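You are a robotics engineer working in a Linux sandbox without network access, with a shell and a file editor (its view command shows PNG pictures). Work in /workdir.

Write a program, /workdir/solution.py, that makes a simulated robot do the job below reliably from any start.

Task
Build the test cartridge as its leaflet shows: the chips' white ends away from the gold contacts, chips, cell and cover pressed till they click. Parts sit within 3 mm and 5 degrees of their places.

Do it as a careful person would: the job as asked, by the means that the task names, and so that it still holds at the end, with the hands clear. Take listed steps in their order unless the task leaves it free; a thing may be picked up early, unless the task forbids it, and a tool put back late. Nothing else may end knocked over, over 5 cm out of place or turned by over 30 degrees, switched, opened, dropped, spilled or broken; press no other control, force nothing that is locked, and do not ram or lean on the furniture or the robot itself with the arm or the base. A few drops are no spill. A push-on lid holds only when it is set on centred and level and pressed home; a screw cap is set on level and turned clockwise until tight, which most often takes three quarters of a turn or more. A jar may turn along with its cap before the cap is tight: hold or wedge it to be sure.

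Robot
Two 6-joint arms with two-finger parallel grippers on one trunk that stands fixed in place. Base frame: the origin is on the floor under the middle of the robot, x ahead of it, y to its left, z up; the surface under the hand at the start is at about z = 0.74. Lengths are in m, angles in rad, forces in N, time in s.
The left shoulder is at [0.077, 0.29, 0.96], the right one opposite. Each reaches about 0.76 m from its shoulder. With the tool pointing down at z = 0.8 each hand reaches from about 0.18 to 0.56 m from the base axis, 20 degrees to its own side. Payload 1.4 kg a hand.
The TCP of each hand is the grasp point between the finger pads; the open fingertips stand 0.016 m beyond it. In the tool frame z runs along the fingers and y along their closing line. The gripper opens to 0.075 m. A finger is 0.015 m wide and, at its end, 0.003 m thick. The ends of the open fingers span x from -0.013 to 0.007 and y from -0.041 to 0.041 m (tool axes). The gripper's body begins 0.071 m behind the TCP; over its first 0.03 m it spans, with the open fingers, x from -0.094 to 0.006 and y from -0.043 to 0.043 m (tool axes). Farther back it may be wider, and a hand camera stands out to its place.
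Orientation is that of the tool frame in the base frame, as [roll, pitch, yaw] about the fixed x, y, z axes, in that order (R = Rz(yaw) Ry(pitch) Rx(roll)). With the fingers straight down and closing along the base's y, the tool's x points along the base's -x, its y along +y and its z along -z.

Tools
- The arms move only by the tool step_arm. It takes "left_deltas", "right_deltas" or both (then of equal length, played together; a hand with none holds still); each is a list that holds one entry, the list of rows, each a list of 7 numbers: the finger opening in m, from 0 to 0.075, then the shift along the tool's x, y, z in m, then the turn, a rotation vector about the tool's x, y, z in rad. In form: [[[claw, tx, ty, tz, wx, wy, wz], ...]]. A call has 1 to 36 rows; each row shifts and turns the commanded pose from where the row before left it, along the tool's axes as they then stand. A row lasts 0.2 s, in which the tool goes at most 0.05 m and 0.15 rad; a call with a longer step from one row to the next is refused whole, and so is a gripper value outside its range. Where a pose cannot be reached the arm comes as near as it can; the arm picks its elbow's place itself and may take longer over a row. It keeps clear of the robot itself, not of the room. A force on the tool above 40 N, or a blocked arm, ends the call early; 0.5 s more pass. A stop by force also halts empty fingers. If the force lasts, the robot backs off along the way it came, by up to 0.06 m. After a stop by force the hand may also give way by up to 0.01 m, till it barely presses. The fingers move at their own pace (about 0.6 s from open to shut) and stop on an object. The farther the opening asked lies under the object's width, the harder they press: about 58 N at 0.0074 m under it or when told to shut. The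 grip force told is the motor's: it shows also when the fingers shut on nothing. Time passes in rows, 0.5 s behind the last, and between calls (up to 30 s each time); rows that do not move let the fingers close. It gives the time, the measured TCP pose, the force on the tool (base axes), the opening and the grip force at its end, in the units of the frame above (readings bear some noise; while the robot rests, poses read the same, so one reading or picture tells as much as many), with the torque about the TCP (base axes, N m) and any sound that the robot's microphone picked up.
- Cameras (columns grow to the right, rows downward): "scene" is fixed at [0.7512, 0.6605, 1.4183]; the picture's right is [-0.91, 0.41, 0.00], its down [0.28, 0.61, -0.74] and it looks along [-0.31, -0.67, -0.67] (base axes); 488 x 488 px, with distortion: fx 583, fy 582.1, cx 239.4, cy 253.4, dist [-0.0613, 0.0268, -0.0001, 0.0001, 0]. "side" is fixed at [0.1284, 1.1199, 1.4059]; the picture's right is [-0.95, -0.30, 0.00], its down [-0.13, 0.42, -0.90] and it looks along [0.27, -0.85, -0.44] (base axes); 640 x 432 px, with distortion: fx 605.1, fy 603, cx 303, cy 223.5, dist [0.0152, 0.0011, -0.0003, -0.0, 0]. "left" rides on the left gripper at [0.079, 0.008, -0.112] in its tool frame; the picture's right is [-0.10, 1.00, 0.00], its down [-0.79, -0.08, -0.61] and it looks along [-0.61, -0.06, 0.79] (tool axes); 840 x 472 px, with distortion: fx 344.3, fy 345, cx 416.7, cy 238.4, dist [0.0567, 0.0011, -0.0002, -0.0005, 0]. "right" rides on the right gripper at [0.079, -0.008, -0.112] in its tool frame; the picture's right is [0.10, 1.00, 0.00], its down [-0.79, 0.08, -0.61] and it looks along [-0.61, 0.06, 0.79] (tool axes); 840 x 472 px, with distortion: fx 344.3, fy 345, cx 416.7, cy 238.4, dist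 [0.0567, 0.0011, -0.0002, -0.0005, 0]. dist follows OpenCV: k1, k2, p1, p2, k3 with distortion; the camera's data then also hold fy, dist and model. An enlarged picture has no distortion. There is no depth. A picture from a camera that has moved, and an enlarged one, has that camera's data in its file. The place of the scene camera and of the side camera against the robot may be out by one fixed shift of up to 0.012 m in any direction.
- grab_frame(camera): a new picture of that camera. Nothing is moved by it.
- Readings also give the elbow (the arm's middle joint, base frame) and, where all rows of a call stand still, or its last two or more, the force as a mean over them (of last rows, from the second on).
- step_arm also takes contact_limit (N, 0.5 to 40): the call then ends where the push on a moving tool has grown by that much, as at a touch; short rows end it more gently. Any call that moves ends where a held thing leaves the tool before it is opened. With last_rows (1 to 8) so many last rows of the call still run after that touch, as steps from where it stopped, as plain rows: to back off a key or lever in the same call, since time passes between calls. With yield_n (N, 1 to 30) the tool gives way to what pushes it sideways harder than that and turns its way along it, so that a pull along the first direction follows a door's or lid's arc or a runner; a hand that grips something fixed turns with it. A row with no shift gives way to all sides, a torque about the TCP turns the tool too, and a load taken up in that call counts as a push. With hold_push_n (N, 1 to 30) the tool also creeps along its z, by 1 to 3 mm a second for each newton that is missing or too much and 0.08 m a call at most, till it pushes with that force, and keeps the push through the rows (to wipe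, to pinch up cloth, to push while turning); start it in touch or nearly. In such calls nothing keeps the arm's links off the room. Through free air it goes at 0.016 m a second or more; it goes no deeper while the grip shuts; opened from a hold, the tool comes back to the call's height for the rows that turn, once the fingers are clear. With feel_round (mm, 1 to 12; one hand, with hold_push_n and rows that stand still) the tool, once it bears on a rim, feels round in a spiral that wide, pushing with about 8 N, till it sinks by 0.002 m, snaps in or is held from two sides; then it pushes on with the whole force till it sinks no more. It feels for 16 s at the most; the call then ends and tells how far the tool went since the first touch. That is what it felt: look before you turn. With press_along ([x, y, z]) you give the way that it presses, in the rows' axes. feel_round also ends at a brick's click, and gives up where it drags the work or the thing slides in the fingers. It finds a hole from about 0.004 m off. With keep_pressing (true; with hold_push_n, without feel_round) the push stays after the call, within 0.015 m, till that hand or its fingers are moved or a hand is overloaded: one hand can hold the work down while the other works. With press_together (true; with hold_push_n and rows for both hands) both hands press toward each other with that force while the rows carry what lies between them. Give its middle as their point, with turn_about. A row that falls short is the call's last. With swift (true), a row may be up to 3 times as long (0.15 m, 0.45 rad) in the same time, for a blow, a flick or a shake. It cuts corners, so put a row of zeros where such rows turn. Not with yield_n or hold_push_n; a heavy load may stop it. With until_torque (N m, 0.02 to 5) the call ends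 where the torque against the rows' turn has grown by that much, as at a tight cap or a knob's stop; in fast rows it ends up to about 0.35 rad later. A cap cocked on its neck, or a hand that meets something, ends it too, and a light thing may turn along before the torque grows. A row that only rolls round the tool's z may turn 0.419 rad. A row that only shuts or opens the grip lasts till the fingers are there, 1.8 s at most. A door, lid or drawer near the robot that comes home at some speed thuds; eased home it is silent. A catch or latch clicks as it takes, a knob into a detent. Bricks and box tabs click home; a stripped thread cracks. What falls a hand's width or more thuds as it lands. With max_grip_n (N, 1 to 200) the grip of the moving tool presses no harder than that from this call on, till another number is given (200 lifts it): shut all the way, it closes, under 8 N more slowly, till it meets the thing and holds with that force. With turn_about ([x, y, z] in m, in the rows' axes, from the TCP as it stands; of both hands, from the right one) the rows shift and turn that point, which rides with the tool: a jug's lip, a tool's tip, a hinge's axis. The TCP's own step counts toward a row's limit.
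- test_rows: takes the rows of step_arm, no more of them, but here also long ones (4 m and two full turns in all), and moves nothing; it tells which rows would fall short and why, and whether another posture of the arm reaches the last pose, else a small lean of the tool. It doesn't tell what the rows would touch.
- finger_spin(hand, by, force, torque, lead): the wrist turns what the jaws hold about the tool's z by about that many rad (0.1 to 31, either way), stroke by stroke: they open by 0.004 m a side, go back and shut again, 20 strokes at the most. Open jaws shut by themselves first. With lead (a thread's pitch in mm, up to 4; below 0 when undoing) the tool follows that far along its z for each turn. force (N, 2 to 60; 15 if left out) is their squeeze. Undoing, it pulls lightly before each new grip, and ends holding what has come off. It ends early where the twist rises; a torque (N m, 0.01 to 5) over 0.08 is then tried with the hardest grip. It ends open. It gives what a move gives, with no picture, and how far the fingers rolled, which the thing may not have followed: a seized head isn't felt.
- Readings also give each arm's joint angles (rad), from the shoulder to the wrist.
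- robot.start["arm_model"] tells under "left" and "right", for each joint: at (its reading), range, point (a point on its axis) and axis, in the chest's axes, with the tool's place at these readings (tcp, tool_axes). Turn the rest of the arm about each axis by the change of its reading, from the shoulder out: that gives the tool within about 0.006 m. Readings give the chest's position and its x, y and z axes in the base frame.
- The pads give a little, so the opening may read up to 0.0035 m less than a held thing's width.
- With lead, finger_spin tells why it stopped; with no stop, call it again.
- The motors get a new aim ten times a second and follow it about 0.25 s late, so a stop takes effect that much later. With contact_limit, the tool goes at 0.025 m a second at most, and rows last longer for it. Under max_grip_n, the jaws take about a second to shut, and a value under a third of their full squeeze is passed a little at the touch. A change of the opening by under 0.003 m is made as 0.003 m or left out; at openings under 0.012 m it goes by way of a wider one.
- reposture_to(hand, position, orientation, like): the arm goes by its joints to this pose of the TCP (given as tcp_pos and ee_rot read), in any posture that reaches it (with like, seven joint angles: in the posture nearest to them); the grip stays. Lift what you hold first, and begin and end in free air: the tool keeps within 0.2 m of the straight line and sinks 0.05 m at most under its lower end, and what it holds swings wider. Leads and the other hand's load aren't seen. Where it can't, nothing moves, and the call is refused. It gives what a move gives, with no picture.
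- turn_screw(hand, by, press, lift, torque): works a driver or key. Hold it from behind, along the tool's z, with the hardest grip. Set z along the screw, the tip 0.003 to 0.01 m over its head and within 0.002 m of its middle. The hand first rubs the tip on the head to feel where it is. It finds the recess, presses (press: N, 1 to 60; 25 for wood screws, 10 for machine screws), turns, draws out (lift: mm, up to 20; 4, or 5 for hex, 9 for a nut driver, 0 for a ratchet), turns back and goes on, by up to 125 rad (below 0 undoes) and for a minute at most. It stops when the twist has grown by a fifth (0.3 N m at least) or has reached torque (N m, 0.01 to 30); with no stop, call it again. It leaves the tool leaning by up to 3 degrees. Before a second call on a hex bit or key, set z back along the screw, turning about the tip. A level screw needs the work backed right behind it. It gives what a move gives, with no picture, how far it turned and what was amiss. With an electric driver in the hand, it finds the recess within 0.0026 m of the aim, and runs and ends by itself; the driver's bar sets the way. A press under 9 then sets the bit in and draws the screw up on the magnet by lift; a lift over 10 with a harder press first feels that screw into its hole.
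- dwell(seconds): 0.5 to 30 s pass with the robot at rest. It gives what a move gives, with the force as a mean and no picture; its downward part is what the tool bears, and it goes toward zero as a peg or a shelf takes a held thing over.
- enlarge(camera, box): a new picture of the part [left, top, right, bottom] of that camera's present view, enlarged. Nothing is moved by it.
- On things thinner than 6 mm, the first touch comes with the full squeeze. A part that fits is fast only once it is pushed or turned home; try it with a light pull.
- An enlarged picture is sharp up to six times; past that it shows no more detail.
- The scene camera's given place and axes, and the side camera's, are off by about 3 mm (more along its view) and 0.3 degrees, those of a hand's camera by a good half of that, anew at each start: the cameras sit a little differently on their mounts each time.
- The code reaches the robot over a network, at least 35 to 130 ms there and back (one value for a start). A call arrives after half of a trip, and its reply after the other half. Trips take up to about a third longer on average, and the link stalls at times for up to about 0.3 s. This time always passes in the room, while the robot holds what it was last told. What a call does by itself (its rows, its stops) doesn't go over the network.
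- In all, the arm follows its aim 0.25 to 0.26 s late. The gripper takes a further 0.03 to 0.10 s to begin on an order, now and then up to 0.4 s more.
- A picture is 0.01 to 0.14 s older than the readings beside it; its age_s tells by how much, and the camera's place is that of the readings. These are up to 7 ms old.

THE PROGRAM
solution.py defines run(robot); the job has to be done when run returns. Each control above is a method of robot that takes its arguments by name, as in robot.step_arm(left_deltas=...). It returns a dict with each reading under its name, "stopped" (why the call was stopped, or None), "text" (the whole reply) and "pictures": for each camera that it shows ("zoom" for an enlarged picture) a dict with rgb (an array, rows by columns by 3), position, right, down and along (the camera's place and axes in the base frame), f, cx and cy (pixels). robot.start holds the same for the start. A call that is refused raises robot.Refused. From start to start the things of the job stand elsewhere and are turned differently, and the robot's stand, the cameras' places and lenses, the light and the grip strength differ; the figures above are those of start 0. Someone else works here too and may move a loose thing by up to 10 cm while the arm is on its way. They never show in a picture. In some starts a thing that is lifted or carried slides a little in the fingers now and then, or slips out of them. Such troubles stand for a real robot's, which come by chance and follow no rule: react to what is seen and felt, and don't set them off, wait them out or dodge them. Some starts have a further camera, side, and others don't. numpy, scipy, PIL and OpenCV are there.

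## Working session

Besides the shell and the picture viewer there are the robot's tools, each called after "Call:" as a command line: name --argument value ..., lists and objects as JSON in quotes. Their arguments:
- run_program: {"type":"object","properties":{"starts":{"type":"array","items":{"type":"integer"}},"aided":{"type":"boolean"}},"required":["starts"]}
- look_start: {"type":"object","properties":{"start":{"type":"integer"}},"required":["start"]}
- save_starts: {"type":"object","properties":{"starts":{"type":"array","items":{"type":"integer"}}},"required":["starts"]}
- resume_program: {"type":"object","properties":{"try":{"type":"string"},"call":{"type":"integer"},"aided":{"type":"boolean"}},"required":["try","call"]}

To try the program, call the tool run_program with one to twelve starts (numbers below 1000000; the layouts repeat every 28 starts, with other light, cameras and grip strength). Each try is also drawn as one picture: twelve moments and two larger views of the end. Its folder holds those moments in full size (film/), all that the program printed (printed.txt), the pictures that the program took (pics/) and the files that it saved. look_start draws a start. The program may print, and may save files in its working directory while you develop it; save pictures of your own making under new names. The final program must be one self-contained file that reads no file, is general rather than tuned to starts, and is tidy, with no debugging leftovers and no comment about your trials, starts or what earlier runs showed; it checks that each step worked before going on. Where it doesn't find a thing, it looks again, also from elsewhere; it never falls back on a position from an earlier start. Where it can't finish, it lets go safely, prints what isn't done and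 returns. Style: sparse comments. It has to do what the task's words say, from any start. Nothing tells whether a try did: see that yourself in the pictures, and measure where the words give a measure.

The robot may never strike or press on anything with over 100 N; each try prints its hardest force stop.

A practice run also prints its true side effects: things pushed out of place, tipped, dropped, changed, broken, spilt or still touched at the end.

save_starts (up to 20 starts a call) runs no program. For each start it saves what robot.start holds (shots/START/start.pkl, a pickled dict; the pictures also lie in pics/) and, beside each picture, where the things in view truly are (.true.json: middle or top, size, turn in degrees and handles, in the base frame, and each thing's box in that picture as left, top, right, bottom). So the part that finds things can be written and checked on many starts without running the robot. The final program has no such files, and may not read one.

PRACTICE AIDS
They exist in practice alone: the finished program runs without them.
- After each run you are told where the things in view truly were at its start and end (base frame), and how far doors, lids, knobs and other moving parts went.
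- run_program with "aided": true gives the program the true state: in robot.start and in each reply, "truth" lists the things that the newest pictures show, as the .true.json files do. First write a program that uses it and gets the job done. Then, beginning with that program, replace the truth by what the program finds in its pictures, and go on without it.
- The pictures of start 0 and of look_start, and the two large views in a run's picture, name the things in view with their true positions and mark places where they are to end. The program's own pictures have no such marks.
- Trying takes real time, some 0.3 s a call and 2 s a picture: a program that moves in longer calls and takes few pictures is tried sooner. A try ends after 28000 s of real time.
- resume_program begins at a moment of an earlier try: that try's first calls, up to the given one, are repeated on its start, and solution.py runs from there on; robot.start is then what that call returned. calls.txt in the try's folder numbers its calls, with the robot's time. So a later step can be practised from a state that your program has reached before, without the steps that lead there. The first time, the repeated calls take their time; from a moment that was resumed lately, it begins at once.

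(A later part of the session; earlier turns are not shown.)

Call:
run_program --starts '[62,63,64,65,66,67,68,69,71,72,73,74]'

```text
start 62: the program ran to its end; ended at 317 s after 274 calls; force stops 0; side effects: none; picture: runs/048_start62/film.png
truly, at the start (base frame, m): cartridge board middle [0.573, 0.205, 0.767], turned -90.0 degrees; program chip middle [0.503, 0.313, 0.745], turned -101.0 degrees; picture chip middle [0.407, -0.121, 0.745], turned -19.0 degrees; memory chip middle [0.437, 0.088, 0.756], turned -33.0 degrees; logic chip middle [0.48, -0.105, 0.763], turned -90.0 degrees; coin cell middle [0.48, -0.175, 0.763], turned -90.0 degrees; cartridge cover middle [0.579, -0.192, 0.761], turned -134.0 degrees; cartridge bottom shell middle [0.51, 0.02, 0.757], turned -90.0 degrees; cartridge kit board middle [0.525, 0.02, 0.751], turned -90.0 degrees
truly, at the end (base frame, m): cartridge board middle [0.511, 0.02, 0.762], turned -90.0 degrees; program chip middle [0.515, 0.065, 0.765], turned -90.0 degrees; picture chip middle [0.515, 0.042, 0.765], turned -90.0 degrees; memory chip middle [0.515, 0.019, 0.765], turned -90.0 degrees; logic chip middle [0.515, 0.0, 0.765], turned -90.0 degrees; coin cell middle [0.517, -0.022, 0.765], turned -90.0 degrees; cartridge cover middle [0.511, 0.02, 0.764], turned -90.0 degrees
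[274] The cartridge is built.

start 63: the program ran to its end; ended at 582 s after 422 calls; force stops 0; side effects: none; picture: runs/048_start63/film.png
truly, at the start (base frame, m): cartridge board middle [0.573, 0.255, 0.767], turned -90.0 degrees; program chip middle [0.402, 0.075, 0.745], turned -158.0 degrees; picture chip middle [0.48, 0.195, 0.763], turned -90.0 degrees; memory chip middle [0.507, 0.366, 0.75], turned -179.0 degrees; logic chip middle [0.48, -0.055, 0.763], turned -90.0 degrees; coin cell middle [0.48, -0.125, 0.763], turned -90.0 degrees; cartridge cover middle [0.566, -0.15, 0.761], turned 55.0 degrees
truly, at the end (base frame, m): cartridge board middle [0.51, 0.07, 0.762], turned -90.0 degrees; program chip middle [0.514, 0.115, 0.766], turned -90.0 degrees; picture chip middle [0.514, 0.092, 0.766], turned -90.0 degrees; memory chip middle [0.514, 0.069, 0.766], turned -90.0 degrees; logic chip middle [0.515, 0.05, 0.766], turned -90.0 degrees; coin cell middle [0.516, 0.028, 0.765], turned -89.0 degrees; cartridge cover middle [0.51, 0.07, 0.764], turned -90.0 degrees
[172] Trouble: the chip's label cannot be read
[422] The cartridge is built.

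start 64: the program ran to its end; ended at 487 s after 381 calls; force stops 0; side effects: none; picture: runs/048_start64/film.png
truly, at the start (base frame, m): cartridge board middle [0.573, 0.205, 0.767], turned -90.0 degrees; program chip middle [0.404, 0.191, 0.745], turned 84.0 degrees; picture chip middle [0.434, 0.265, 0.756], turned 46.0 degrees; memory chip middle [0.4, -0.066, 0.745], turned 28.0 degrees; logic chip middle [0.48, -0.105, 0.763], turned -90.0 degrees; coin cell middle [0.48, -0.175, 0.763], turned -90.0 degrees; cartridge cover middle [0.585, -0.126, 0.761], turned -29.0 degrees; cartridge bottom shell middle [0.51, 0.02, 0.757], turned -90.0 degrees; cartridge kit board middle [0.525, 0.02, 0.751], turned -90.0 degrees
truly, at the end (base frame, m): cartridge board middle [0.51, 0.019, 0.762], turned -90.0 degrees; program chip middle [0.514, 0.064, 0.765], turned -90.0 degrees; picture chip middle [0.515, 0.041, 0.765], turned -90.0 degrees; memory chip middle [0.515, 0.018, 0.765], turned -90.0 degrees; logic chip middle [0.515, 0.0, 0.766], turned -90.0 degrees; coin cell middle [0.516, -0.023, 0.765], turned -90.0 degrees; cartridge cover middle [0.51, 0.02, 0.764], turned -90.0 degrees
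[381] The cartridge is built.

start 65: the program ran to its end; ended at 489 s after 364 calls; force stops 0; side effects: none; picture: runs/048_start65/film.png
truly, at the start (base frame, m): cartridge board middle [0.573, 0.105, 0.767], turned -90.0 degrees; program chip middle [0.567, 0.224, 0.745], turned 156.0 degrees; picture chip middle [0.655, 0.138, 0.745], turned 0.0 degrees; memory chip middle [0.434, 0.005, 0.756], turned 121.0 degrees; logic chip middle [0.48, -0.205, 0.763], turned -90.0 degrees; coin cell middle [0.48, -0.275, 0.763], turned -90.0 degrees; cartridge cover middle [0.576, -0.282, 0.761], turned -80.0 degrees
truly, at the end (base frame, m): cartridge board middle [0.511, -0.081, 0.762], turned -90.0 degrees; program chip middle [0.515, -0.036, 0.765], turned -90.0 degrees; picture chip middle [0.515, -0.059, 0.766], turned -90.0 degrees; memory chip middle [0.515, -0.082, 0.765], turned -90.0 degrees; logic chip middle [0.515, -0.1, 0.765], turned -90.0 degrees; coin cell middle [0.517, -0.123, 0.765], turned -90.0 degrees; cartridge cover middle [0.51, -0.08, 0.764], turned -90.0 degrees; cartridge bottom shell middle [0.51, -0.08, 0.757], turned -90.0 degrees
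[173] Trouble: the big chip is not where it was
[364] The cartridge is built.

start 66: the program ran to its end; ended at 435 s after 346 calls; force stops 0; side effects: none; picture: runs/048_start66/film.png
truly, at the start (base frame, m): cartridge board middle [0.573, 0.205, 0.767], turned -90.0 degrees; program chip middle [0.517, 0.198, 0.756], turned 44.0 degrees; picture chip middle [0.387, 0.095, 0.745], turned 2.0 degrees; memory chip middle [0.429, 0.217, 0.756], turned -158.0 degrees; logic chip middle [0.48, -0.105, 0.763], turned -90.0 degrees; coin cell middle [0.48, -0.175, 0.763], turned -90.0 degrees; cartridge cover middle [0.573, -0.165, 0.761], turned -90.0 degrees
truly, at the end (base frame, m): cartridge board middle [0.511, 0.02, 0.763], turned -90.0 degrees; program chip middle [0.515, 0.065, 0.767], turned -90.0 degrees; picture chip middle [0.515, 0.042, 0.767], turned -89.0 degrees; memory chip middle [0.515, 0.019, 0.767], turned -90.0 degrees; logic chip middle [0.515, 0.001, 0.766], turned -90.0 degrees; coin cell middle [0.517, -0.022, 0.766], turned -90.0 degrees; cartridge cover middle [0.511, 0.02, 0.765], turned -89.0 degrees
[346] The cartridge is built.

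start 67: the program ran to its end; ended at 424 s after 334 calls; force stops 0; side effects: none; picture: runs/048_start67/film.png
truly, at the start (base frame, m): cartridge board middle [0.573, 0.255, 0.767], turned -90.0 degrees; program chip middle [0.439, 0.107, 0.756], turned -124.0 degrees; picture chip middle [0.549, 0.384, 0.745], turned 159.0 degrees; memory chip middle [0.448, 0.314, 0.756], turned -27.0 degrees; logic chip middle [0.48, -0.055, 0.763], turned -90.0 degrees; coin cell middle [0.48, -0.125, 0.763], turned -90.0 degrees; cartridge cover middle [0.582, -0.145, 0.761], turned 32.0 degrees; cartridge bottom shell middle [0.51, 0.07, 0.757], turned -90.0 degrees; cartridge kit board middle [0.525, 0.07, 0.751], turned -90.0 degrees
truly, at the end (base frame, m): cartridge board middle [0.532, 0.171, 0.762], turned -92.0 degrees; program chip middle [0.538, 0.216, 0.766], turned -91.0 degrees; picture chip middle [0.537, 0.193, 0.765], turned -92.0 degrees; memory chip middle [0.536, 0.17, 0.765], turned -91.0 degrees; logic chip middle [0.536, 0.151, 0.766], turned -92.0 degrees; coin cell middle [0.537, 0.129, 0.765], turned -91.0 degrees; cartridge cover middle [0.532, 0.17, 0.764], turned -91.0 degrees; cartridge bottom shell middle [0.532, 0.17, 0.757], turned -92.0 degrees; cartridge kit board middle [0.548, 0.17, 0.751], turned -92.0 degrees
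[185] Trouble: the place for the logic chip is not to be seen
[236] Trouble: the coin cell is not where it was
[334] The cartridge is built.

start 68: the program ran to its end; ended at 488 s after 353 calls; force stops 0; side effects: none; picture: runs/048_start68/film.png
truly, at the start (base frame, m): cartridge board middle [0.573, 0.255, 0.767], turned -90.0 degrees; program chip middle [0.555, 0.359, 0.752], turned 150.0 degrees; picture chip middle [0.4, -0.001, 0.745], turned -3.0 degrees; memory chip middle [0.513, 0.222, 0.756], turned 49.0 degrees; logic chip middle [0.48, -0.055, 0.763], turned -90.0 degrees; coin cell middle [0.48, -0.125, 0.763], turned -90.0 degrees; cartridge cover middle [0.573, -0.115, 0.761], turned -90.0 degrees
truly, at the end (base frame, m): cartridge board middle [0.51, 0.07, 0.762], turned -90.0 degrees; program chip middle [0.514, 0.115, 0.766], turned -90.0 degrees; picture chip middle [0.514, 0.092, 0.766], turned -90.0 degrees; memory chip middle [0.514, 0.069, 0.765], turned -90.0 degrees; logic chip middle [0.514, 0.051, 0.765], turned -91.0 degrees; coin cell middle [0.516, 0.028, 0.765], turned -90.0 degrees; cartridge cover middle [0.509, 0.07, 0.764], turned -90.0 degrees; cartridge bottom shell middle [0.509, 0.07, 0.757], turned -90.0 degrees
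[306] Trouble: stopped in row 12 (right hand): the held thing left the tool; the commanded pose is now the measured one
[353] The cartridge is built.

start 69: the program ran to its end; ended at 398 s after 322 calls; force stops 0; side effects: none; picture: runs/048_start69/film.png
truly, at the start (base frame, m): cartridge board middle [0.573, 0.255, 0.767], turned -90.0 degrees; program chip middle [0.437, 0.105, 0.756], turned -39.0 degrees; picture chip middle [0.389, 0.188, 0.745], turned -42.0 degrees; memory chip middle [0.428, -0.014, 0.756], turned -26.0 degrees; logic chip middle [0.48, -0.055, 0.763], turned -90.0 degrees; coin cell middle [0.48, -0.125, 0.763], turned -90.0 degrees; cartridge cover middle [0.591, -0.071, 0.761], turned 134.0 degrees; cartridge bottom shell middle [0.51, 0.07, 0.757], turned -90.0 degrees; cartridge kit board middle [0.525, 0.07, 0.751], turned -90.0 degrees; cartridge leaflet middle [0.766, 0.087, 0.873], turned -90.0 degrees
truly, at the end (base frame, m): cartridge board middle [0.51, 0.07, 0.762], turned -90.0 degrees; program chip middle [0.514, 0.115, 0.765], turned -90.0 degrees; picture chip middle [0.514, 0.092, 0.766], turned -90.0 degrees; memory chip middle [0.514, 0.069, 0.765], turned -90.0 degrees; logic chip middle [0.515, 0.05, 0.765], turned -90.0 degrees; coin cell middle [0.517, 0.028, 0.765], turned -90.0 degrees; cartridge cover middle [0.51, 0.07, 0.764], turned -90.0 degrees
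[157] Trouble: the picture chip is not where it was
[322] The cartridge is built.

start 71: the program ran to its end; ended at 421 s after 336 calls; force stops 0; side effects: none; picture: runs/048_start71/film.png
truly, at the start (base frame, m): cartridge board middle [0.573, 0.205, 0.767], turned -90.0 degrees; program chip middle [0.438, 0.156, 0.756], turned 0.0 degrees; picture chip middle [0.406, -0.131, 0.745], turned -10.0 degrees; memory chip middle [0.65, 0.315, 0.745], turned -132.0 degrees; logic chip middle [0.48, -0.105, 0.763], turned -90.0 degrees; coin cell middle [0.48, -0.175, 0.763], turned -90.0 degrees; cartridge cover middle [0.563, -0.148, 0.761], turned 61.0 degrees
truly, at the end (base frame, m): cartridge board middle [0.51, 0.019, 0.762], turned -90.0 degrees; program chip middle [0.515, 0.064, 0.765], turned -90.0 degrees; picture chip middle [0.515, 0.041, 0.766], turned -90.0 degrees; memory chip middle [0.515, 0.018, 0.766], turned -90.0 degrees; logic chip middle [0.515, 0.0, 0.765], turned -91.0 degrees; coin cell middle [0.516, -0.023, 0.765], turned -90.0 degrees; cartridge cover middle [0.51, 0.02, 0.764], turned -90.0 degrees
[336] The cartridge is built.

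start 72: the program ran to its end; ended at 586 s after 417 calls; force stops 0; side effects: none; picture: runs/048_start72/film.png
truly, at the start (base frame, m): cartridge board middle [0.523, 0.205, 0.767], turned -90.0 degrees; program chip middle [0.344, 0.167, 0.745], turned 6.0 degrees; picture chip middle [0.488, 0.297, 0.756], turned 117.0 degrees; memory chip middle [0.342, 0.251, 0.745], turned -21.0 degrees; logic chip middle [0.43, -0.105, 0.763], turned -90.0 degrees; coin cell middle [0.43, -0.175, 0.763], turned -90.0 degrees; cartridge cover middle [0.557, 0.019, 0.761], turned 80.0 degrees; cartridge bottom shell middle [0.46, 0.02, 0.757], turned -90.0 degrees; cartridge kit board middle [0.475, 0.02, 0.751], turned -90.0 degrees; cartridge leaflet middle [0.717, 0.028, 0.873], turned -92.0 degrees
truly, at the end (base frame, m): cartridge board middle [0.46, 0.019, 0.762], turned -90.0 degrees; program chip middle [0.464, 0.064, 0.765], turned -90.0 degrees; picture chip middle [0.464, 0.041, 0.766], turned -90.0 degrees; memory chip middle [0.464, 0.018, 0.767], turned -90.0 degrees; cartridge cover middle [0.46, 0.02, 0.764], turned -90.0 degrees
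[417] The cartridge is built.

start 73: the program ran to its end; ended at 567 s after 407 calls; force stops 0; side effects: none; picture: runs/048_start73/film.png
truly, at the start (base frame, m): cartridge board middle [0.573, 0.305, 0.767], turned -90.0 degrees; program chip middle [0.652, 0.357, 0.745], turned -14.0 degrees; picture chip middle [0.445, 0.314, 0.759], turned 60.0 degrees; memory chip middle [0.596, 0.443, 0.745], turned -129.0 degrees; logic chip middle [0.48, -0.005, 0.763], turned -90.0 degrees; coin cell middle [0.48, -0.075, 0.763], turned -90.0 degrees; cartridge cover middle [0.603, 0.012, 0.761], turned -106.0 degrees
truly, at the end (base frame, m): cartridge board middle [0.511, 0.12, 0.762], turned -90.0 degrees; program chip middle [0.515, 0.165, 0.765], turned -90.0 degrees; picture chip middle [0.515, 0.142, 0.766], turned -90.0 degrees; memory chip middle [0.515, 0.119, 0.765], turned -90.0 degrees; logic chip middle [0.515, 0.101, 0.765], turned -90.0 degrees; coin cell middle [0.517, 0.078, 0.765], turned -90.0 degrees; cartridge cover middle [0.511, 0.121, 0.764], turned -90.0 degrees; cartridge bottom shell middle [0.511, 0.121, 0.757], turned -90.0 degrees; cartridge kit board middle [0.525, 0.12, 0.751], turned -90.0 degrees
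[407] The cartridge is built.

start 74: the program ran to its end; ended at 491 s after 352 calls; force stops 0; side effects: none; picture: runs/048_start74/film.png
truly, at the start (base frame, m): cartridge board middle [0.573, 0.155, 0.767], turned -90.0 degrees; program chip middle [0.409, 0.159, 0.745], turned 165.0 degrees; picture chip middle [0.396, -0.153, 0.745], turned -25.0 degrees; memory chip middle [0.544, 0.281, 0.745], turned -102.0 degrees; logic chip middle [0.48, -0.155, 0.763], turned -90.0 degrees; coin cell middle [0.48, -0.225, 0.763], turned -90.0 degrees; cartridge cover middle [0.6, 0.006, 0.761], turned 96.0 degrees
truly, at the end (base frame, m): cartridge board middle [0.511, -0.03, 0.762], turned -90.0 degrees; program chip middle [0.515, 0.015, 0.765], turned -90.0 degrees; picture chip middle [0.515, -0.008, 0.766], turned -90.0 degrees; memory chip middle [0.515, -0.031, 0.765], turned -90.0 degrees; logic chip middle [0.515, -0.049, 0.765], turned -90.0 degrees; coin cell middle [0.517, -0.072, 0.765], turned -90.0 degrees; cartridge cover middle [0.511, -0.03, 0.764], turned -90.0 degrees
[352] The cartridge is built.
```

```bash
cd /workdir; sed -n '/PICK logic/,/PICK cover/p' runs/048_start67/log.txt | cut -c1-170; echo; sed -n '/INSERT cover/,$p' runs/048_start66/log.txt | cut -c1-170; echo; grep -B9 -A3 Trouble runs/048_start63/log.txt | cut -c1-170; echo; grep -A7 "INSERT memory" runs/048_start72/log.txt | cut -c1-170
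```

```text
[166] PICK logic chip [482.6 -52.5 757.8] yaw -0 tilt 0 t=212 real=450
[169]   close left w 26.4 [481.7 -49.3 780.7] yaw -90 tilt 150
[173]   home 2 [1.1 0.5 3.1] [ 0.   0.1  0.2  0.  -0.4  0.4] look 0.98
[176]   gripped 27.3 [-0.   0.7 -2.   0.2 -0.6  0.5]
[178] INSERT logic chip [475.1 -49.1 765.6] yaw -1 tilt 2 t=224 real=473
[180]   look left wide [0. 0. 0. 0. 0. 0.] 0.07 46
[182]   look again left wide [0. 0. 0. 0. 0. 0.] 0.08 61
[184]   look again left wide [0. 0. 0. 0. 0. 0.] 0.07 57
[185] Trouble: the place for the logic chip is not to be seen
[185] RECOVER t=229 real=490
[187]   SET_ASIDE logic chip [509.2  51.8 795.7] yaw -1 tilt 5 t=232 real=494
[189]     TEXT stopped in row 13 (left hand): the force on the tool changed by as much as was asked; the commanded pose now lies on the row's line, as far along as the to
[189]     STOP stopped in row 13 (left hand): the force on the tool changed by as much as was asked; the 
[192] kit [550.2 171.1 751. ] yaw -1 tilt 0 -1.4
[192] misfit [0.5 0.  0. ] [ 0.2  0.2  0.   0.   0.  -0.1]
[192] INSPECT board [535.4 171.7 758. ] yaw -2 tilt 0 t=242 real=510
[194]   RESTATE
[196] misfit [1.  0.1 0.5] [ 0.4  0.8  0.1  0.  -0.5  0.1]
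[197] search left [ 315.9  140.1 1005. ] yaw -0 tilt 160
[199] find logic chip False [-1.   0.9 -1.1 -0.1  0.1  2.8] 0.43 26
[200] find logic chip False [-1.3 -0.8 -1.4  0.1  0.2  0.2] 0.30 31
[201] find logic chip True [ 3.4  1.7 -2.9  0.8  0.3 -3.3] 0.79 92
[201] FOUND logic chip [454.9  38.8 752.5] yaw 87 tilt 1
[201] PICK logic chip [454.9  38.8 752.5] yaw 87 tilt 1 t=250 real=527
[203]   look left wide [ 3.9  2.  -0.9  0.3  0.1  0. ] 0.81 1413
[206]   close left w 26.4 [453.4  38.3 773.7] yaw -4 tilt 160
[208]   home 1  [ 1.   0.5  2.   0.2  0.6 -0. ] look 0.80
[211]   gripped 25.5 [ 1.3  0.1 -0.2  0.2  0.8 -0.1]
[213] INSERT logic chip [454.4  38.5 765.4] yaw 86 tilt 1 t=262 real=549
[215]   look left wide [ 1.7 -4.2  1.8 -0.2  0.1 -0.3] 0.88 1187
[222]   home 2 [2.4 0.5 3.1] [ 0.   0.3  0.2 -0.3  0.  -0.1] look 0.84
[224]   misfit [0.1 4.7 0.3] [-0.1 -0.1  4.7 -0.3 -0.1 -0.1]
[226]   *** heard: snap
[228]   bear True [2. 0. 6.] [ 2. -0. 10.] grip 44 [539.  153.6 785.9] yaw -91 tilt 160
[231] misfit [0.3 0.9 0.3] [ 0.3  0.1  0.9  0.1 -0.3 -0.1]
[231] PICK coin cell [501.6 -22.8 761.1] yaw -1 tilt 1 t=283 real=605
[234]   find coin cell False [-0.3  5.8 -2.1 -0.3  0.6  1.1] 0.14 26
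[236]   find coin cell False [ 0.5 -4.3 -4.2  2.1 -2.   4.2] 0.11 8
[236] Trouble: the coin cell is not where it was
[236] RECOVER t=286 real=615
[239] kit [547.6 171.7 751. ] yaw -1 tilt 0 -1.4
[240] search right [429.  -23.8 892.5] yaw -0 tilt 165
[242] find coin cell False [ 0.2  0.4 -0.1  0.  -0.1 -0.2] 0.09 26
[243] find coin cell False [-3.7 -2.8 -0.8 -0.5  0.2  1.3] 0.30 29
[244] find coin cell False [-0.4  0.7 -0.6  0.4  0.4 -0.8] 0.09 30
[245] identify coin cell [601.1 -69.6 751. ] False (1.8s)
[246] FOUND coin cell [489.4   7.7 751.6] yaw 53 tilt 2
[246] identify coin cell [487.2   7.2 751. ] True (1.6s)
[246] PICK coin cell [489.4   7.7 751.6] yaw 53 tilt 2 t=300 real=642
[250]   close left w 24.6 [486.9   8.9 770.1] yaw -37 tilt 160
[254]   home 2 [2.2 0.8 2.2] [-0.1  0.6 -0.6  0.3  0.2  0.2] look 0.83
[257]   gripped 23.1 [-0.1  1.3 -0.6  0.3  0.5  0.1]
[259] INSERT coin cell [487.4   5.9 764.7] yaw 53 tilt 2 t=324 real=672
[266]   home 2 [ 2.2 -0.4  3.3] [-0.1  0.2 -0.3  0.1 -0.2 -0. ] look 0.88
[268]   misfit [0.2 1.2 0.5] [ 0.1  0.1  1.2  0.1 -0.5  0.3]
[270]   *** heard: snap
[272]   bear True [-4.  2.  3.] [ 3.  0. 12.] grip 43 [541.  134.2 782.2] yaw -91 tilt 161
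[275] misfit [0.2 0.3 0.4] [-0.   0.1  0.3 -0.4  0.1  0.4]
[275] PICK cover [602.6 -45.3 751.5] yaw 121 tilt 1 t=341 real=705

[306] INSERT cover [ 570.4 -159.4  765.8] yaw -0 tilt 0 t=387 real=746
[321]   home 6 [-1.4 -0.3  2.1] [ 0.6  0.4 -1.3] [ 0.3 -0.7 -0.4] [ 1.  -0.2  1. ] [-0.2 -0.9  1.1] [ 0.  -0.8  1.5 -0.   0.1 -0.1] look 0.80
[323]   misfit [0.6 1.6 0.2] [ 0.5 -0.4  1.6  0.2 -0.1 -0. ]
[333]   *** heard: snap
[341]   bear True [3. 1. 6.] [ 3.  2. 15.] [ 1.  1. 19.] [ 1.  0. 23.] [-2.  0. 26.] [-4. -1. 26.] [-2. -2. 27.] [-2. -0. 29.] grip 44 [509.8 -18.6 779.4] yaw 90 tilt 163
[344] misfit [0.9 1.8 2.6] [-0.   0.2  1.8  0.   2.6  0.7]
[344] RECOVER t=428 real=833
[346] The cartridge is built.
[346] real 838 {'step_arm': 479, 'enlarge': 185, 'grab_frame': 56} cpu 59

[150] PICK big chip [403.6  78.3 750.6] yaw -67 tilt 180 t=194 real=390
[153]   close left w 15.8 [403.3  78.9 755. ] yaw -68 tilt 169
[157]   home 2 [1.1 0.5 0.5] [-0.  -0.4  0.9 -0.1 -0.1  0.1] look 0.85
[160]   gripped 15.1 [ 0.6 -1.  -0.4  0.2 -0.   0.1]
[162] HAND_OVER big chip [403.1  78.3 761.7] yaw -68 tilt 179 t=208 real=414
[167]   look right wide [0. 0. 0. 0. 0. 0.] 0.25 52
[169]   look again right wide [0. 0. 0. 0. 0. 0.] 0.23 47
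[171]   read False big chip -> big chip [0. 0. 0. 0. 0. 0.]
[172]   read False big chip -> big chip [0. 0. 0. 0. 0. 0.]
[172] Trouble: the chip's label cannot be read
[172] RECOVER t=224 real=446
[176]   SET_ASIDE big chip [371.2 -22.  870.8] yaw 18 tilt 98 t=233 real=456
[178]     TEXT stopped in row 17 (left hand): the force on the tool changed by as much as was asked; the commanded pose now lies on the row's line, as far along as the to

[179] INSERT memory chip [338.7  12.4 755.1] yaw 45 tilt 0 t=277 real=534
[188]   home 3 [1.4 1.4 1.8] [-0.8 -0.2  0.4] [ 0.1  0.4  1.6 -0.2 -0.3  0.3] look 0.87
[190]   misfit [0.3 4.4 0.5] [ 0.2 -0.   4.4 -0.3 -0.4  0.4]
[193]   *** heard: snap
[196]   bear True [ 3. -2.  7.] [ 5. -2. 12.] [ 3. -1. 18.] grip 42 [472.   16.  784.6] yaw -90 tilt 170
[199] misfit [0.5 1.5 0.6] [ 0.4  0.1  1.5  0.1 -0.6  0.4]
[199] PICK big chip [352.9 163.  750.8] yaw -84 tilt 179 t=300 real=593
[202]   close left w 15.8 [352.9 161.  755.8] yaw -84 tilt 175
```

```bash
cd /workdir && wc -l src/*.py && cat build.sh && ls runs | tail -15
```

```text
   171 src/a_geom.py
   336 src/b_vision.py
   283 src/c_parts.py
   224 src/d_arm.py
   420 src/e_scene.py
   236 src/f_plan.py
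   480 src/g_build.py
  2150 total
#!/bin/bash
# build.sh [final | extra tail file]: makes solution.py
cd /workdir
cat src/[a-y]_*.py > solution.py
[ "$1" = final ] || cat dev/dbg.py $1 >> solution.py
python -c "import ast;ast.parse(open('solution.py').read())" && wc -l solution.py
047_start61
047_start70
047_start75
048_start62
048_start63
048_start64
048_start65
048_start66
048_start67
048_start68
048_start69
048_start71
048_start72
048_start73
048_start74
```

```bash
cd /workdir && cat src/g_build.py
```

```text
# ---------------------------------------------------------------- building

class Trouble(Exception):
    """A step did not work; the build recovers and tries again."""


class Builder:
    SPOTS = [(510, 140), (510, -130), (600, 260), (380, 30), (600, -120), (430, 380), (420, -330),
             (600, 400), (600, 50), (330, 250)]  # looked at in turn, they show the bench within reach
    GRIP_FORCE, FIRM_GRIP = 25, 45
    PRESS_FORCES = (22, 26, 32)

    def __init__(self, robot):
        self.link = Link(robot)
        self.scene = Scene(self.link)
        self.plan = Planner(self.scene)
        self.arms, self.parked, self.lost_at = self.scene.arms, set(), []

    # ---- moving

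    def other(self, arm):
        return next(a for a in self.arms.values() if a is not arm)

    def load(self, arm):
        return next((p for p in self.scene.parts if p.arm is arm), None)

    def check(self, arm, reply):
        part = self.load(arm)
        if part and arm.width() < 3:
            raise Trouble(f"the {part.kind.name} slipped out of the fingers")
        if reply["stopped"]:
            raise Trouble(reply["stopped"])

    def raised(self, arm, T):
        """T, or so much higher that the gripper and its load pass over everything."""
        P, part = hand_points(T, arm.width()), self.load(arm)
        if part:
            P = np.vstack([P, apply(T @ part.held, part.kind.corners)])
        return shift(z=max(0, Scene.TABLE_HEIGHT + 46 - P[:, 2].min())) @ T

    def travel(self, arm, T, claw=None):
        """Goes to T, by way of an easy posture if the direct way is barred."""
        self.parked.discard(arm)
        self.check(arm, arm.follow(self.route(arm, T), claw))
        if arm.cut_short and norm(gap(arm.T, T)) > 20:
            for goal in (tool_pose((330, 300 * HANDS[arm.hand], 900)), T):
                self.check(arm, arm.follow(self.route(arm, goal)))
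        if arm.adrift or norm(gap(arm.aim, arm.read())[:3]) > 14:
            arm.restate_aim()

    def route(self, arm, T):
        """Up, across by the joints so that the wrist turns the way it can, and down."""
        start, end = self.raised(arm, arm.T), self.raised(arm, T)
        q0, q1 = joints_for(arm.hand, start), joints_for(arm.hand, end)
        step = 30 if self.load(arm) else 42
        if np.isnan(q0 + q1).any():
            across = between(start, end, step, 7)
        else:
            rows = np.ceil(1.3 * max(norm(gap(start, end)[:3]) / step, norm(q1 - q0) / 0.14)) + 1
            share = (1 - np.cos(np.linspace(0, np.pi, int(rows) + 1)[1:])) / 2
            share = 0.5 * share + 0.5 * np.arange(1, rows + 1) / rows
            across = [self.raised(arm, forward(arm.hand, q0 + (q1 - q0) * s)[0]) for s in share]
        return between(arm.T, start, 20, 7) + across + between(end, T, 20, 7)

    def park(self, arm):
        if arm not in self.parked:
            self.travel(arm, tool_pose((280, 410 * HANDS[arm.hand], 950)))
            self.parked.add(arm)

    def take_turn(self, hand):
        self.park(self.other(self.arms[hand]))
        return self.arms[hand]

    def home(self, arm, now, target, marks, back, tolerance, observe):
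        """Corrects the arm until the marks of the pose now() lie on those of target().

        Gives how far it is still out along back, the way it came from.
        """
        aim = shift(z=0.8) @ arm.reading_for(target() @ inv(now()) @ arm.T)
        for attempt in range(16):
            self.check(arm, arm.settle(aim, 7 * back))
            observe()
            off = apply(now(), marks) - apply(target(), marks)
            along = off @ back
            aside = np.linalg.norm(off - np.outer(along, back), axis=1).max()
            allowed = tolerance * min(1 + 0.1 * attempt, 2.1)
            if aside < allowed and abs(along.mean()) < 3 and np.ptp(along) < 1.8:
                return along.mean()
            gain = max(0.45, 0.7 ** attempt)
            aim = nudged(now(), gain * gap(now(), target())) @ inv(now()) @ arm.aim
        raise Trouble("the hand does not come to its place")

    # ---- looking

    def prepare(self):
        for arm in self.arms.values():
            self.park(arm)
            arm.calibrate()
        self.scene.find_kit()
        for spot in self.SPOTS:
            if self.scene.kit is None:
                arm = self.view(spot, 400)
                self.scene.find_kit(arm.shoot())
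        if self.scene.kit is None:
            raise Trouble("the kit is not to be seen")

    def view(self, spot, distance):
        hand, T = viewpoint((*spot[:2], Scene.TABLE_HEIGHT), distance)
        arm = self.take_turn(hand)
        self.travel(arm, T, 0)
        return arm

    def survey(self, kinds, patience=3):
        """Looks from one place after another until these kinds are found."""
        views = [(spot, 300) for spot in self.lost_at] + [(spot, 460) for spot in self.SPOTS]
        self.lost_at = []
        for spot, distance in views:
            if not self.scene.missing(kinds):
                break
            self.scene.search(self.view(spot, distance), sum(STEPS, []), patience)

    def forget(self, part):
        self.lost_at.append(part.middle())
        self.scene.lost[part.kind] = part.T
        self.scene.parts.remove(part)

    def observe(self, arm, part, spread=2, turning=4, at_work=False):
        """A close look at a part and, at_work, at its seat too."""
        also = [Part(part.kind, self.scene.seat(part.kind)).around(10)] if at_work else []
        wider = max(6, 2 * spread)
        for again, margin, doubt in ((False, 2 + 2 * spread, (spread, turning)),
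                                     (True, 3 * wider, (wider, 14))):
            if again and (at_work or part.arm is not arm):
                self.scene.locate(arm, 10)
            focus = np.vstack([part.around(margin), *also])
            pic = self.scene.look(arm, focus, part.kind.on is BOARD) if at_work else arm.shoot(focus)
            if (again or pic.anchored or not at_work) and self.scene.find(part, pic, *doubt).sure():
                return pic
        if not part.arm and not part.clicked:
            self.forget(part)
        raise Trouble(f"the {part.kind.name} is not where it was")

    def misfit(self, part):
        """How far the part's corners are from their places: sideways, and its middle in height."""
        seat = self.scene.seat(part.kind)
        off = apply(inv(seat) @ part.T, part.kind.feet) - part.kind.feet
        return np.linalg.norm(off[:, :2], axis=1).max(), off[:, 2].mean(), tilt(inv(seat) @ part.T)

    def perched(self, part):
        """Whether the part is in its place, even if it rocks there on what it has to snap past."""
        aside, high, slant = self.misfit(part)
        if part.kind.presses and part.kind is not UNREAD_CHIP:
            return aside < 2.2 + slant / 8 and high < part.kind.proud + 5 and slant < 35
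        return self.seated(part)

    def entered(self, part):
        aside, high, slant = self.misfit(part)
        return aside < 1.7 and high < (5.9 if part.kind.presses else 4.2) and slant < 18

    def seated(self, part):
        aside, high, slant = self.misfit(part)
        return part.kind is not UNREAD_CHIP and aside < 2.2 and high < 1.1 + 1.5 * part.clicked and slant < 3

    # ---- handling

    def close_on(self, arm, part, G, width, back):
        """From a little way off along back: lines the fingers up with grip G, moves in and shuts."""
        P = hand_points(part.T @ G, width + Planner.SPARE_TO_TAKE)
        clear = (apply(part.T, part.kind.corners) @ back).max() - (P @ back).min() + 3
        solids = self.scene.solids(part)
        hover = next((h for h in clear + np.arange(0, 24, 4) if clearance(P + h * back, solids) > 5), clear)
        marks = lattice((-6, 6, -width / 2, width / 2, TIP, TIP), 100)
        out = self.home(arm, lambda: arm.T, lambda: shift(*hover * back) @ part.T @ G, marks, back, 1.2,
                        lambda: self.observe(arm, part))
        arm.push(-(hover + out) * back, 2)
        for attempt in range(5):
            self.observe(arm, part, 1.2, 3)
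            off = gap(arm.T, part.T @ G)[:3]
            deep = off @ back
            if -0.9 - 0.1 * attempt < deep < 1.2 + 0.5 * attempt and norm(off) < 2.8 + 0.4 * attempt:
                break
            if norm(off) > 7 - attempt or attempt == 4:
                raise Trouble(f"the fingers do not get round the {part.kind.name}")
            arm.push(0.6 * off + 0.5 * min(deep, 0) * back)
        arm.grip(0, max_grip_n=self.GRIP_FORCE)
        if not min(width - 4.5, 0.83 * width) < arm.width() < width + 1.5:
            arm.grip(max(width, arm.width()) + 6)
            raise Trouble(f"the fingers missed the {part.kind.name}")

    def pick(self, part):
        chosen = None
        for _ in range(4):
            costs = self.plan.pick(part)
            hand = min(costs, key=lambda h: costs[h].min())
            if not np.isfinite(costs[hand].min()):
                self.dislodge(part)
                raise Trouble(f"the {part.kind.name} could not be gripped where it lay")
            if chosen and costs[chosen[0]][chosen[1]] < costs[hand].min() + 1.2:
                break
            chosen = hand, costs[hand].argmin()
            arm, grip = self.take_turn(hand), chosen[1]
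            self.travel(arm, self.raised(arm, shift(z=28) @ part.T @ part.kind.grips[grip]),
                        part.kind.widths[grip] + Planner.SPARE_TO_TAKE)
            self.scene.locate(arm)
            pic = self.observe(arm, part, 5, 8)
            if part.kind in BIG_CHIPS + [UNREAD_CHIP] and label_in_sight(part.T, pic):
                self.scene.read_chip(part, pic, 1.2, 3)
        G = part.kind.grips[grip]
        back = self.way_up(part.T @ G)
        self.close_on(arm, part, G, part.kind.widths[grip], back)
        part.put(part.T @ G @ inv(part.kind.holds[grip]), arm)
        if self.scene.wedged(part):
            self.pull_free(part)
        else:
            self.check(arm, arm.push(16 * back, 2))
        self.observe(arm, part, 2.5, 6)

    def dislodge(self, part):
        """Pushes a part away from what keeps the fingers off it."""
        (hand, tool, way), up = self.plan.sweep(part), np.array([0, 0, 1.0])
        if hand:
            arm = self.take_turn(hand)
            self.travel(arm, shift(z=35) @ tool, 0)
            self.scene.locate(arm)
            self.observe(arm, part, 5, 8)
            out = self.home(arm, lambda: arm.T, lambda: shift(z=16) @ tool, [[0, 0, TIP]], up, 1.5,
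                            lambda: self.scene.look(arm))
            arm.push(-(16 + out) * up, 2)
            arm.push(way, 8)
            part.put(shift(*0.7 * way) @ part.T)
        self.forget(part)

    def pull_free(self, part):
        """Rocks a wedged part out under a light pull while the other hand holds the kit down."""
        arm, holder, free = part.arm, self.other(part.arm), False
        tool = self.plan.hold_down(part, holder.hand)
        if tool is not None:
            self.travel(holder, shift(z=25) @ tool, 0)
            self.scene.locate(holder)
            holder.go(shift(z=3) @ tool)
            holder.bear(holder.downward(tool[:3, 3]), 27, [6] + [3] * 12)
            arm.grip(0, max_grip_n=self.FIRM_GRIP)
            start, rest, low = arm.aim, arm.lift_force(), arm.T[2, 3]
            for _ in range(16):
                rise = 5 * (rest - arm.lift_force() < 10)
                aim = shift(*-rise * arm.downward(part.middle())) @ arm.aim
                stopped = arm.command([nudged(aim, np.r_[0, 0, 0, angle * part.T[:3, 1]])
                                       for angle in (7, 0, -7, 0) * 2])["stopped"]
                free = not stopped and arm.T[2, 3] > low + 14 and rest - arm.lift_force() < 7
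                if stopped or free:
                    break
            if not free:
                arm.command(between(arm.aim, start, 10, 5))
            holder.go(shift(z=25) @ tool, step=10)
            self.park(holder)
        if not free:
            self.let_go(arm, 16 * self.way_up(arm.T))
            raise Trouble(f"the {part.kind.name} sticks in the foam")
        self.scene.follow_kit()

    @staticmethod
    def way_up(tool):
        """Upward, as far as that lies in the plane of the pads."""
        up = np.array([0, 0, 1]) - tool[2, 1] * tool[:3, 1]
        return up / norm(up)

    def let_go(self, arm, back, spare=Planner.SPARE_TO_LEAVE):
        part = self.load(arm)
        if part:
            part.put(part.T)
        arm.grip(arm.width() + 1 + spare)
        arm.push(back, 2)

    def lay_down(self, part, place):
        arm = part.arm
        self.travel(arm, shift(z=22) @ place @ inv(part.held))
        self.scene.locate(arm)
        self.observe(arm, part, 2.5, 6)
        self.check(arm, arm.go(shift(z=6) @ place @ inv(part.held)))
        self.scene.locate(arm)
        arm.push([0, 0, place[2, 3] - part.T[2, 3] - 2.5], 4)
        self.let_go(arm, 18 * self.way_up(arm.T))
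        part.put(shift(z=place[2, 3] - part.T[2, 3]) @ part.T)
        self.observe(arm, part, 4, 8)

    def hand_over(self, part):
        """Turns a part over by passing it from hand to hand."""
        giver, taker = part.arm, self.other(part.arm)
        place, grip = self.plan.meeting(part, taker.hand)
        if place is None:
            raise Trouble(f"there is no way to turn the {part.kind.name} over")
        G, width = part.kind.holds[grip], part.kind.widths[grip]
        self.travel(giver, place @ inv(part.held))
        self.observe(giver, part, 2.5, 6)
        self.travel(taker, part.T @ G @ shift(z=-75), width + Planner.SPARE_TO_TAKE)
        self.check(taker, taker.go(part.T @ G @ shift(z=-45)))
        self.scene.locate(taker)
        self.scene.find_holder(part, taker.shoot(part.around(40)))
        if part.kind in BIG_CHIPS + [UNREAD_CHIP]:
            supposed = part.T
            if not any(self.scene.read_chip(part, taker.shoot(part.around(2 * spread)), spread, 8)
                       for spread in (6, 12)):
                raise Trouble("the chip's label cannot be read")
            if supposed[:3, 0] @ part.T[:3, 0] < 0:
                G = turn(z=180) @ G
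        else:
            self.observe(taker, part, 6, 8)
        self.close_on(taker, part, G, width, -(part.T @ G)[:3, 2])
        part.put(part.T, taker)
        self.let_go(giver, -70 * giver.T[:3, 2], 12)
        self.park(giver)
        self.observe(taker, part, 3, 8)

    def fetch(self, part):
        """Ends with the part held in a way that suits its seat."""
        for attempt in range(4):
            self.pick(part)
            for turned in (False, True):
                direct = self.plan.seat_cost(part.arm.hand, part, self.plan.present_grip(part))[0]
                if part.kind is UNREAD_CHIP:
                    direct = np.inf
                if direct < Planner.REGRIP + 1 + 3 * attempt:
                    return
                detour, place = self.plan.place_to_lay(part)
                if direct < detour + Planner.REGRIP + 1:
                    return
                if np.isfinite(detour):
                    self.lay_down(part, place)
                    break
                if turned or part.held[2, 2] < -0.3:
                    raise Trouble(f"the {part.kind.name} is badly held")
                self.hand_over(part)
        raise Trouble(f"no grip on the {part.kind.name} suits its place")

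    def insert(self, part):
        arm, kind = part.arm, part.kind
        up = np.array([0, 0, 1.0])

        def above():
            return shift(*0.3 * arm.inward()[:2], kind.hover) @ self.scene.seat(kind)

        def observe(spread=2):
            if not self.observe(arm, part, spread, 2 * spread, True).anchored:
                if kind.on:
                    self.scene.part(kind.on).built = False
                raise Trouble(f"the place for the {kind.name} is not to be seen")

        self.travel(arm, shift(z=16) @ above() @ inv(part.held))
        self.scene.locate(arm)
        observe(3)
        for _ in range(3):
            out = self.home(arm, lambda: part.T, above, kind.feet, up, 0.7 if kind.on is SHELL else 0.5, observe)
            arm.push(-(kind.hover + out - kind.proud + 2.5) * up, 4)
            observe()
            if self.entered(part):
                if kind.presses:
                    arm.grip(0, max_grip_n=self.FIRM_GRIP)
                    self.bear_down(arm, part, self.PRESS_FORCES[0])
                spare = Planner.SPARE_TO_LEAVE * (2 if kind is COVER else 1)
                self.let_go(arm, 16 * self.way_up(arm.T), spare)
                self.observe(arm, part, 2, 8, True)
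                return arm
            self.check(arm, arm.push((kind.hover + 6) * up, 2))
        raise Trouble(f"the {kind.name} does not go in")

    def bear_down(self, arm, part, force):
        """Pushes a part down and toward the middle of its seat, and eases off again."""
        start, off = arm.aim, gap(self.scene.seat(part.kind), part.T)[:2]
        way = arm.downward(part.middle()) - 0.35 * np.r_[off.clip(-1, 1), 0]
        clicks = self.link.clicks
        arm.bear(way, force, [8] + [4] * 6)
        for aim in between(arm.aim, start, 4.5, 5):
            arm.command([aim])
            if arm.lift_force() < 1.5:
                break
        part.clicked |= self.link.clicks > clicks

    def press(self, part, last):
        """Presses on the part with both fingertips till it clicks."""
        hand, tool, opening = self.plan.press(part, last)
        arm, up = self.take_turn(hand), np.array([0, 0, 1.0])
        height = part.kind.proud + 6
        self.travel(arm, shift(z=height + 10) @ tool, opening)
        self.scene.locate(arm)
        for force in self.PRESS_FORCES:
            self.home(arm, lambda: arm.T, lambda: shift(z=height) @ tool, [[0, 0, TIP]], up, 1.0,
                      lambda: self.scene.look(arm, part.around(14), part.kind.on is BOARD))
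            arm.push(-(height - part.kind.proud + 2) * up, 3)
            self.bear_down(arm, part, force)
            self.check(arm, arm.go(shift(z=height + 12) @ tool))
            self.observe(arm, part, 2, 8, True)
            if part.clicked or not self.perched(part):
                break

    def install(self, part):
        if not part.clicked:
            arm = self.inspect(part) if self.perched(part) else None
            if not self.perched(part):
                self.fetch(part)
                arm = self.insert(part)
            if part.kind.presses and self.perched(part) and not (part.clicked and self.seated(part)):
                self.press(part, arm)
        if not (part.clicked or self.seated(part)):
            raise Trouble(f"the {part.kind.name} does not sit in its place")
        self.scene.build_in(part)

    def inspect(self, part):
        arm = self.view(part.middle(), 160 + 2 * part.kind.radius)
        self.scene.locate(arm)
        self.observe(arm, part, 3, 8, part.kind.on is BOARD)
        return arm

    def recover(self):
        """Lays down what is still held and lifts both hands clear."""
        for arm in sorted(self.arms.values(), key=lambda a: self.load(a) is not None):
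            part = self.load(arm)
            if part:
                arm.grip(0)
            if arm not in self.parked:
                arm.push(-25 * arm.T[:3, 2] if arm.T[2, 2] > -0.6 else 20 * self.way_up(arm.T), 2)
            if part and arm.width() < 3:
                self.forget(part)
            if self.load(arm):
                self.set_aside(part)
            else:
                self.park(arm)

    def set_aside(self, part):
        arm = part.arm
        rests = [turn(y=pitch) @ turn(x=roll) for roll, pitch in UPRIGHT + UPSIDE_DOWN]
        cost, place = min((self.plan.place_to_lay(part, rest) for rest in rests), key=lambda o: o[0])
        if np.isfinite(cost):
            self.travel(arm, shift(z=25) @ place @ inv(part.held))
        arm.push([0, 0, -(part.middle()[2] - Scene.TABLE_HEIGHT + 10)], 20, contact_limit=12)
        self.let_go(arm, 25 * self.way_up(arm.T), 10)
        self.forget(part)

    def next_part(self, kinds):
        """The part of this step that is easiest to fetch."""
        self.survey(kinds, 5)
        todo = [p for p in self.scene.parts if not p.built
                and (p.kind in kinds or p.kind is UNREAD_CHIP and kinds is BIG_CHIPS)]
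        if not todo:
            raise Trouble(f"the {self.scene.missing(kinds)[0].name} is not to be found")
        if len(todo) == 1:
            return todo[0]
        return min(todo, key=lambda p: -1 if self.perched(p) else min(map(np.min, self.plan.pick(p).values())))

    def unbuilt(self, kinds):
        built = self.scene.fastened + [part.kind for part in self.scene.parts if part.built]
        return [kind for kind in kinds if kind not in built]

    def build(self):
        self.prepare()
        self.survey(sum(STEPS, []))
        troubles = [0] * len(STEPS)
        while self.unbuilt(sum(STEPS, [])):
            step = next(k for k, kinds in enumerate(STEPS) if self.unbuilt(kinds))
            try:
                self.install(self.next_part(STEPS[step]))
            except Trouble as trouble:
                print("Trouble:", trouble)
                troubles[step] += 1
                if troubles[step] > 4 + 2 * len(STEPS[step]):
                    raise
                self.recover()
                self.scene.follow_kit()


def run(robot):
    builder = Builder(robot)
    try:
        builder.build()
    except (Trouble, robot.Refused) as trouble:
        print("Giving up:", trouble)
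    builder.recover()
    for arm in builder.arms.values():
        builder.park(arm)
    left = builder.unbuilt(sum(STEPS, []))
    print("Not fitted: " + ", ".join(kind.name for kind in left) if left else "The cartridge is built.")
```

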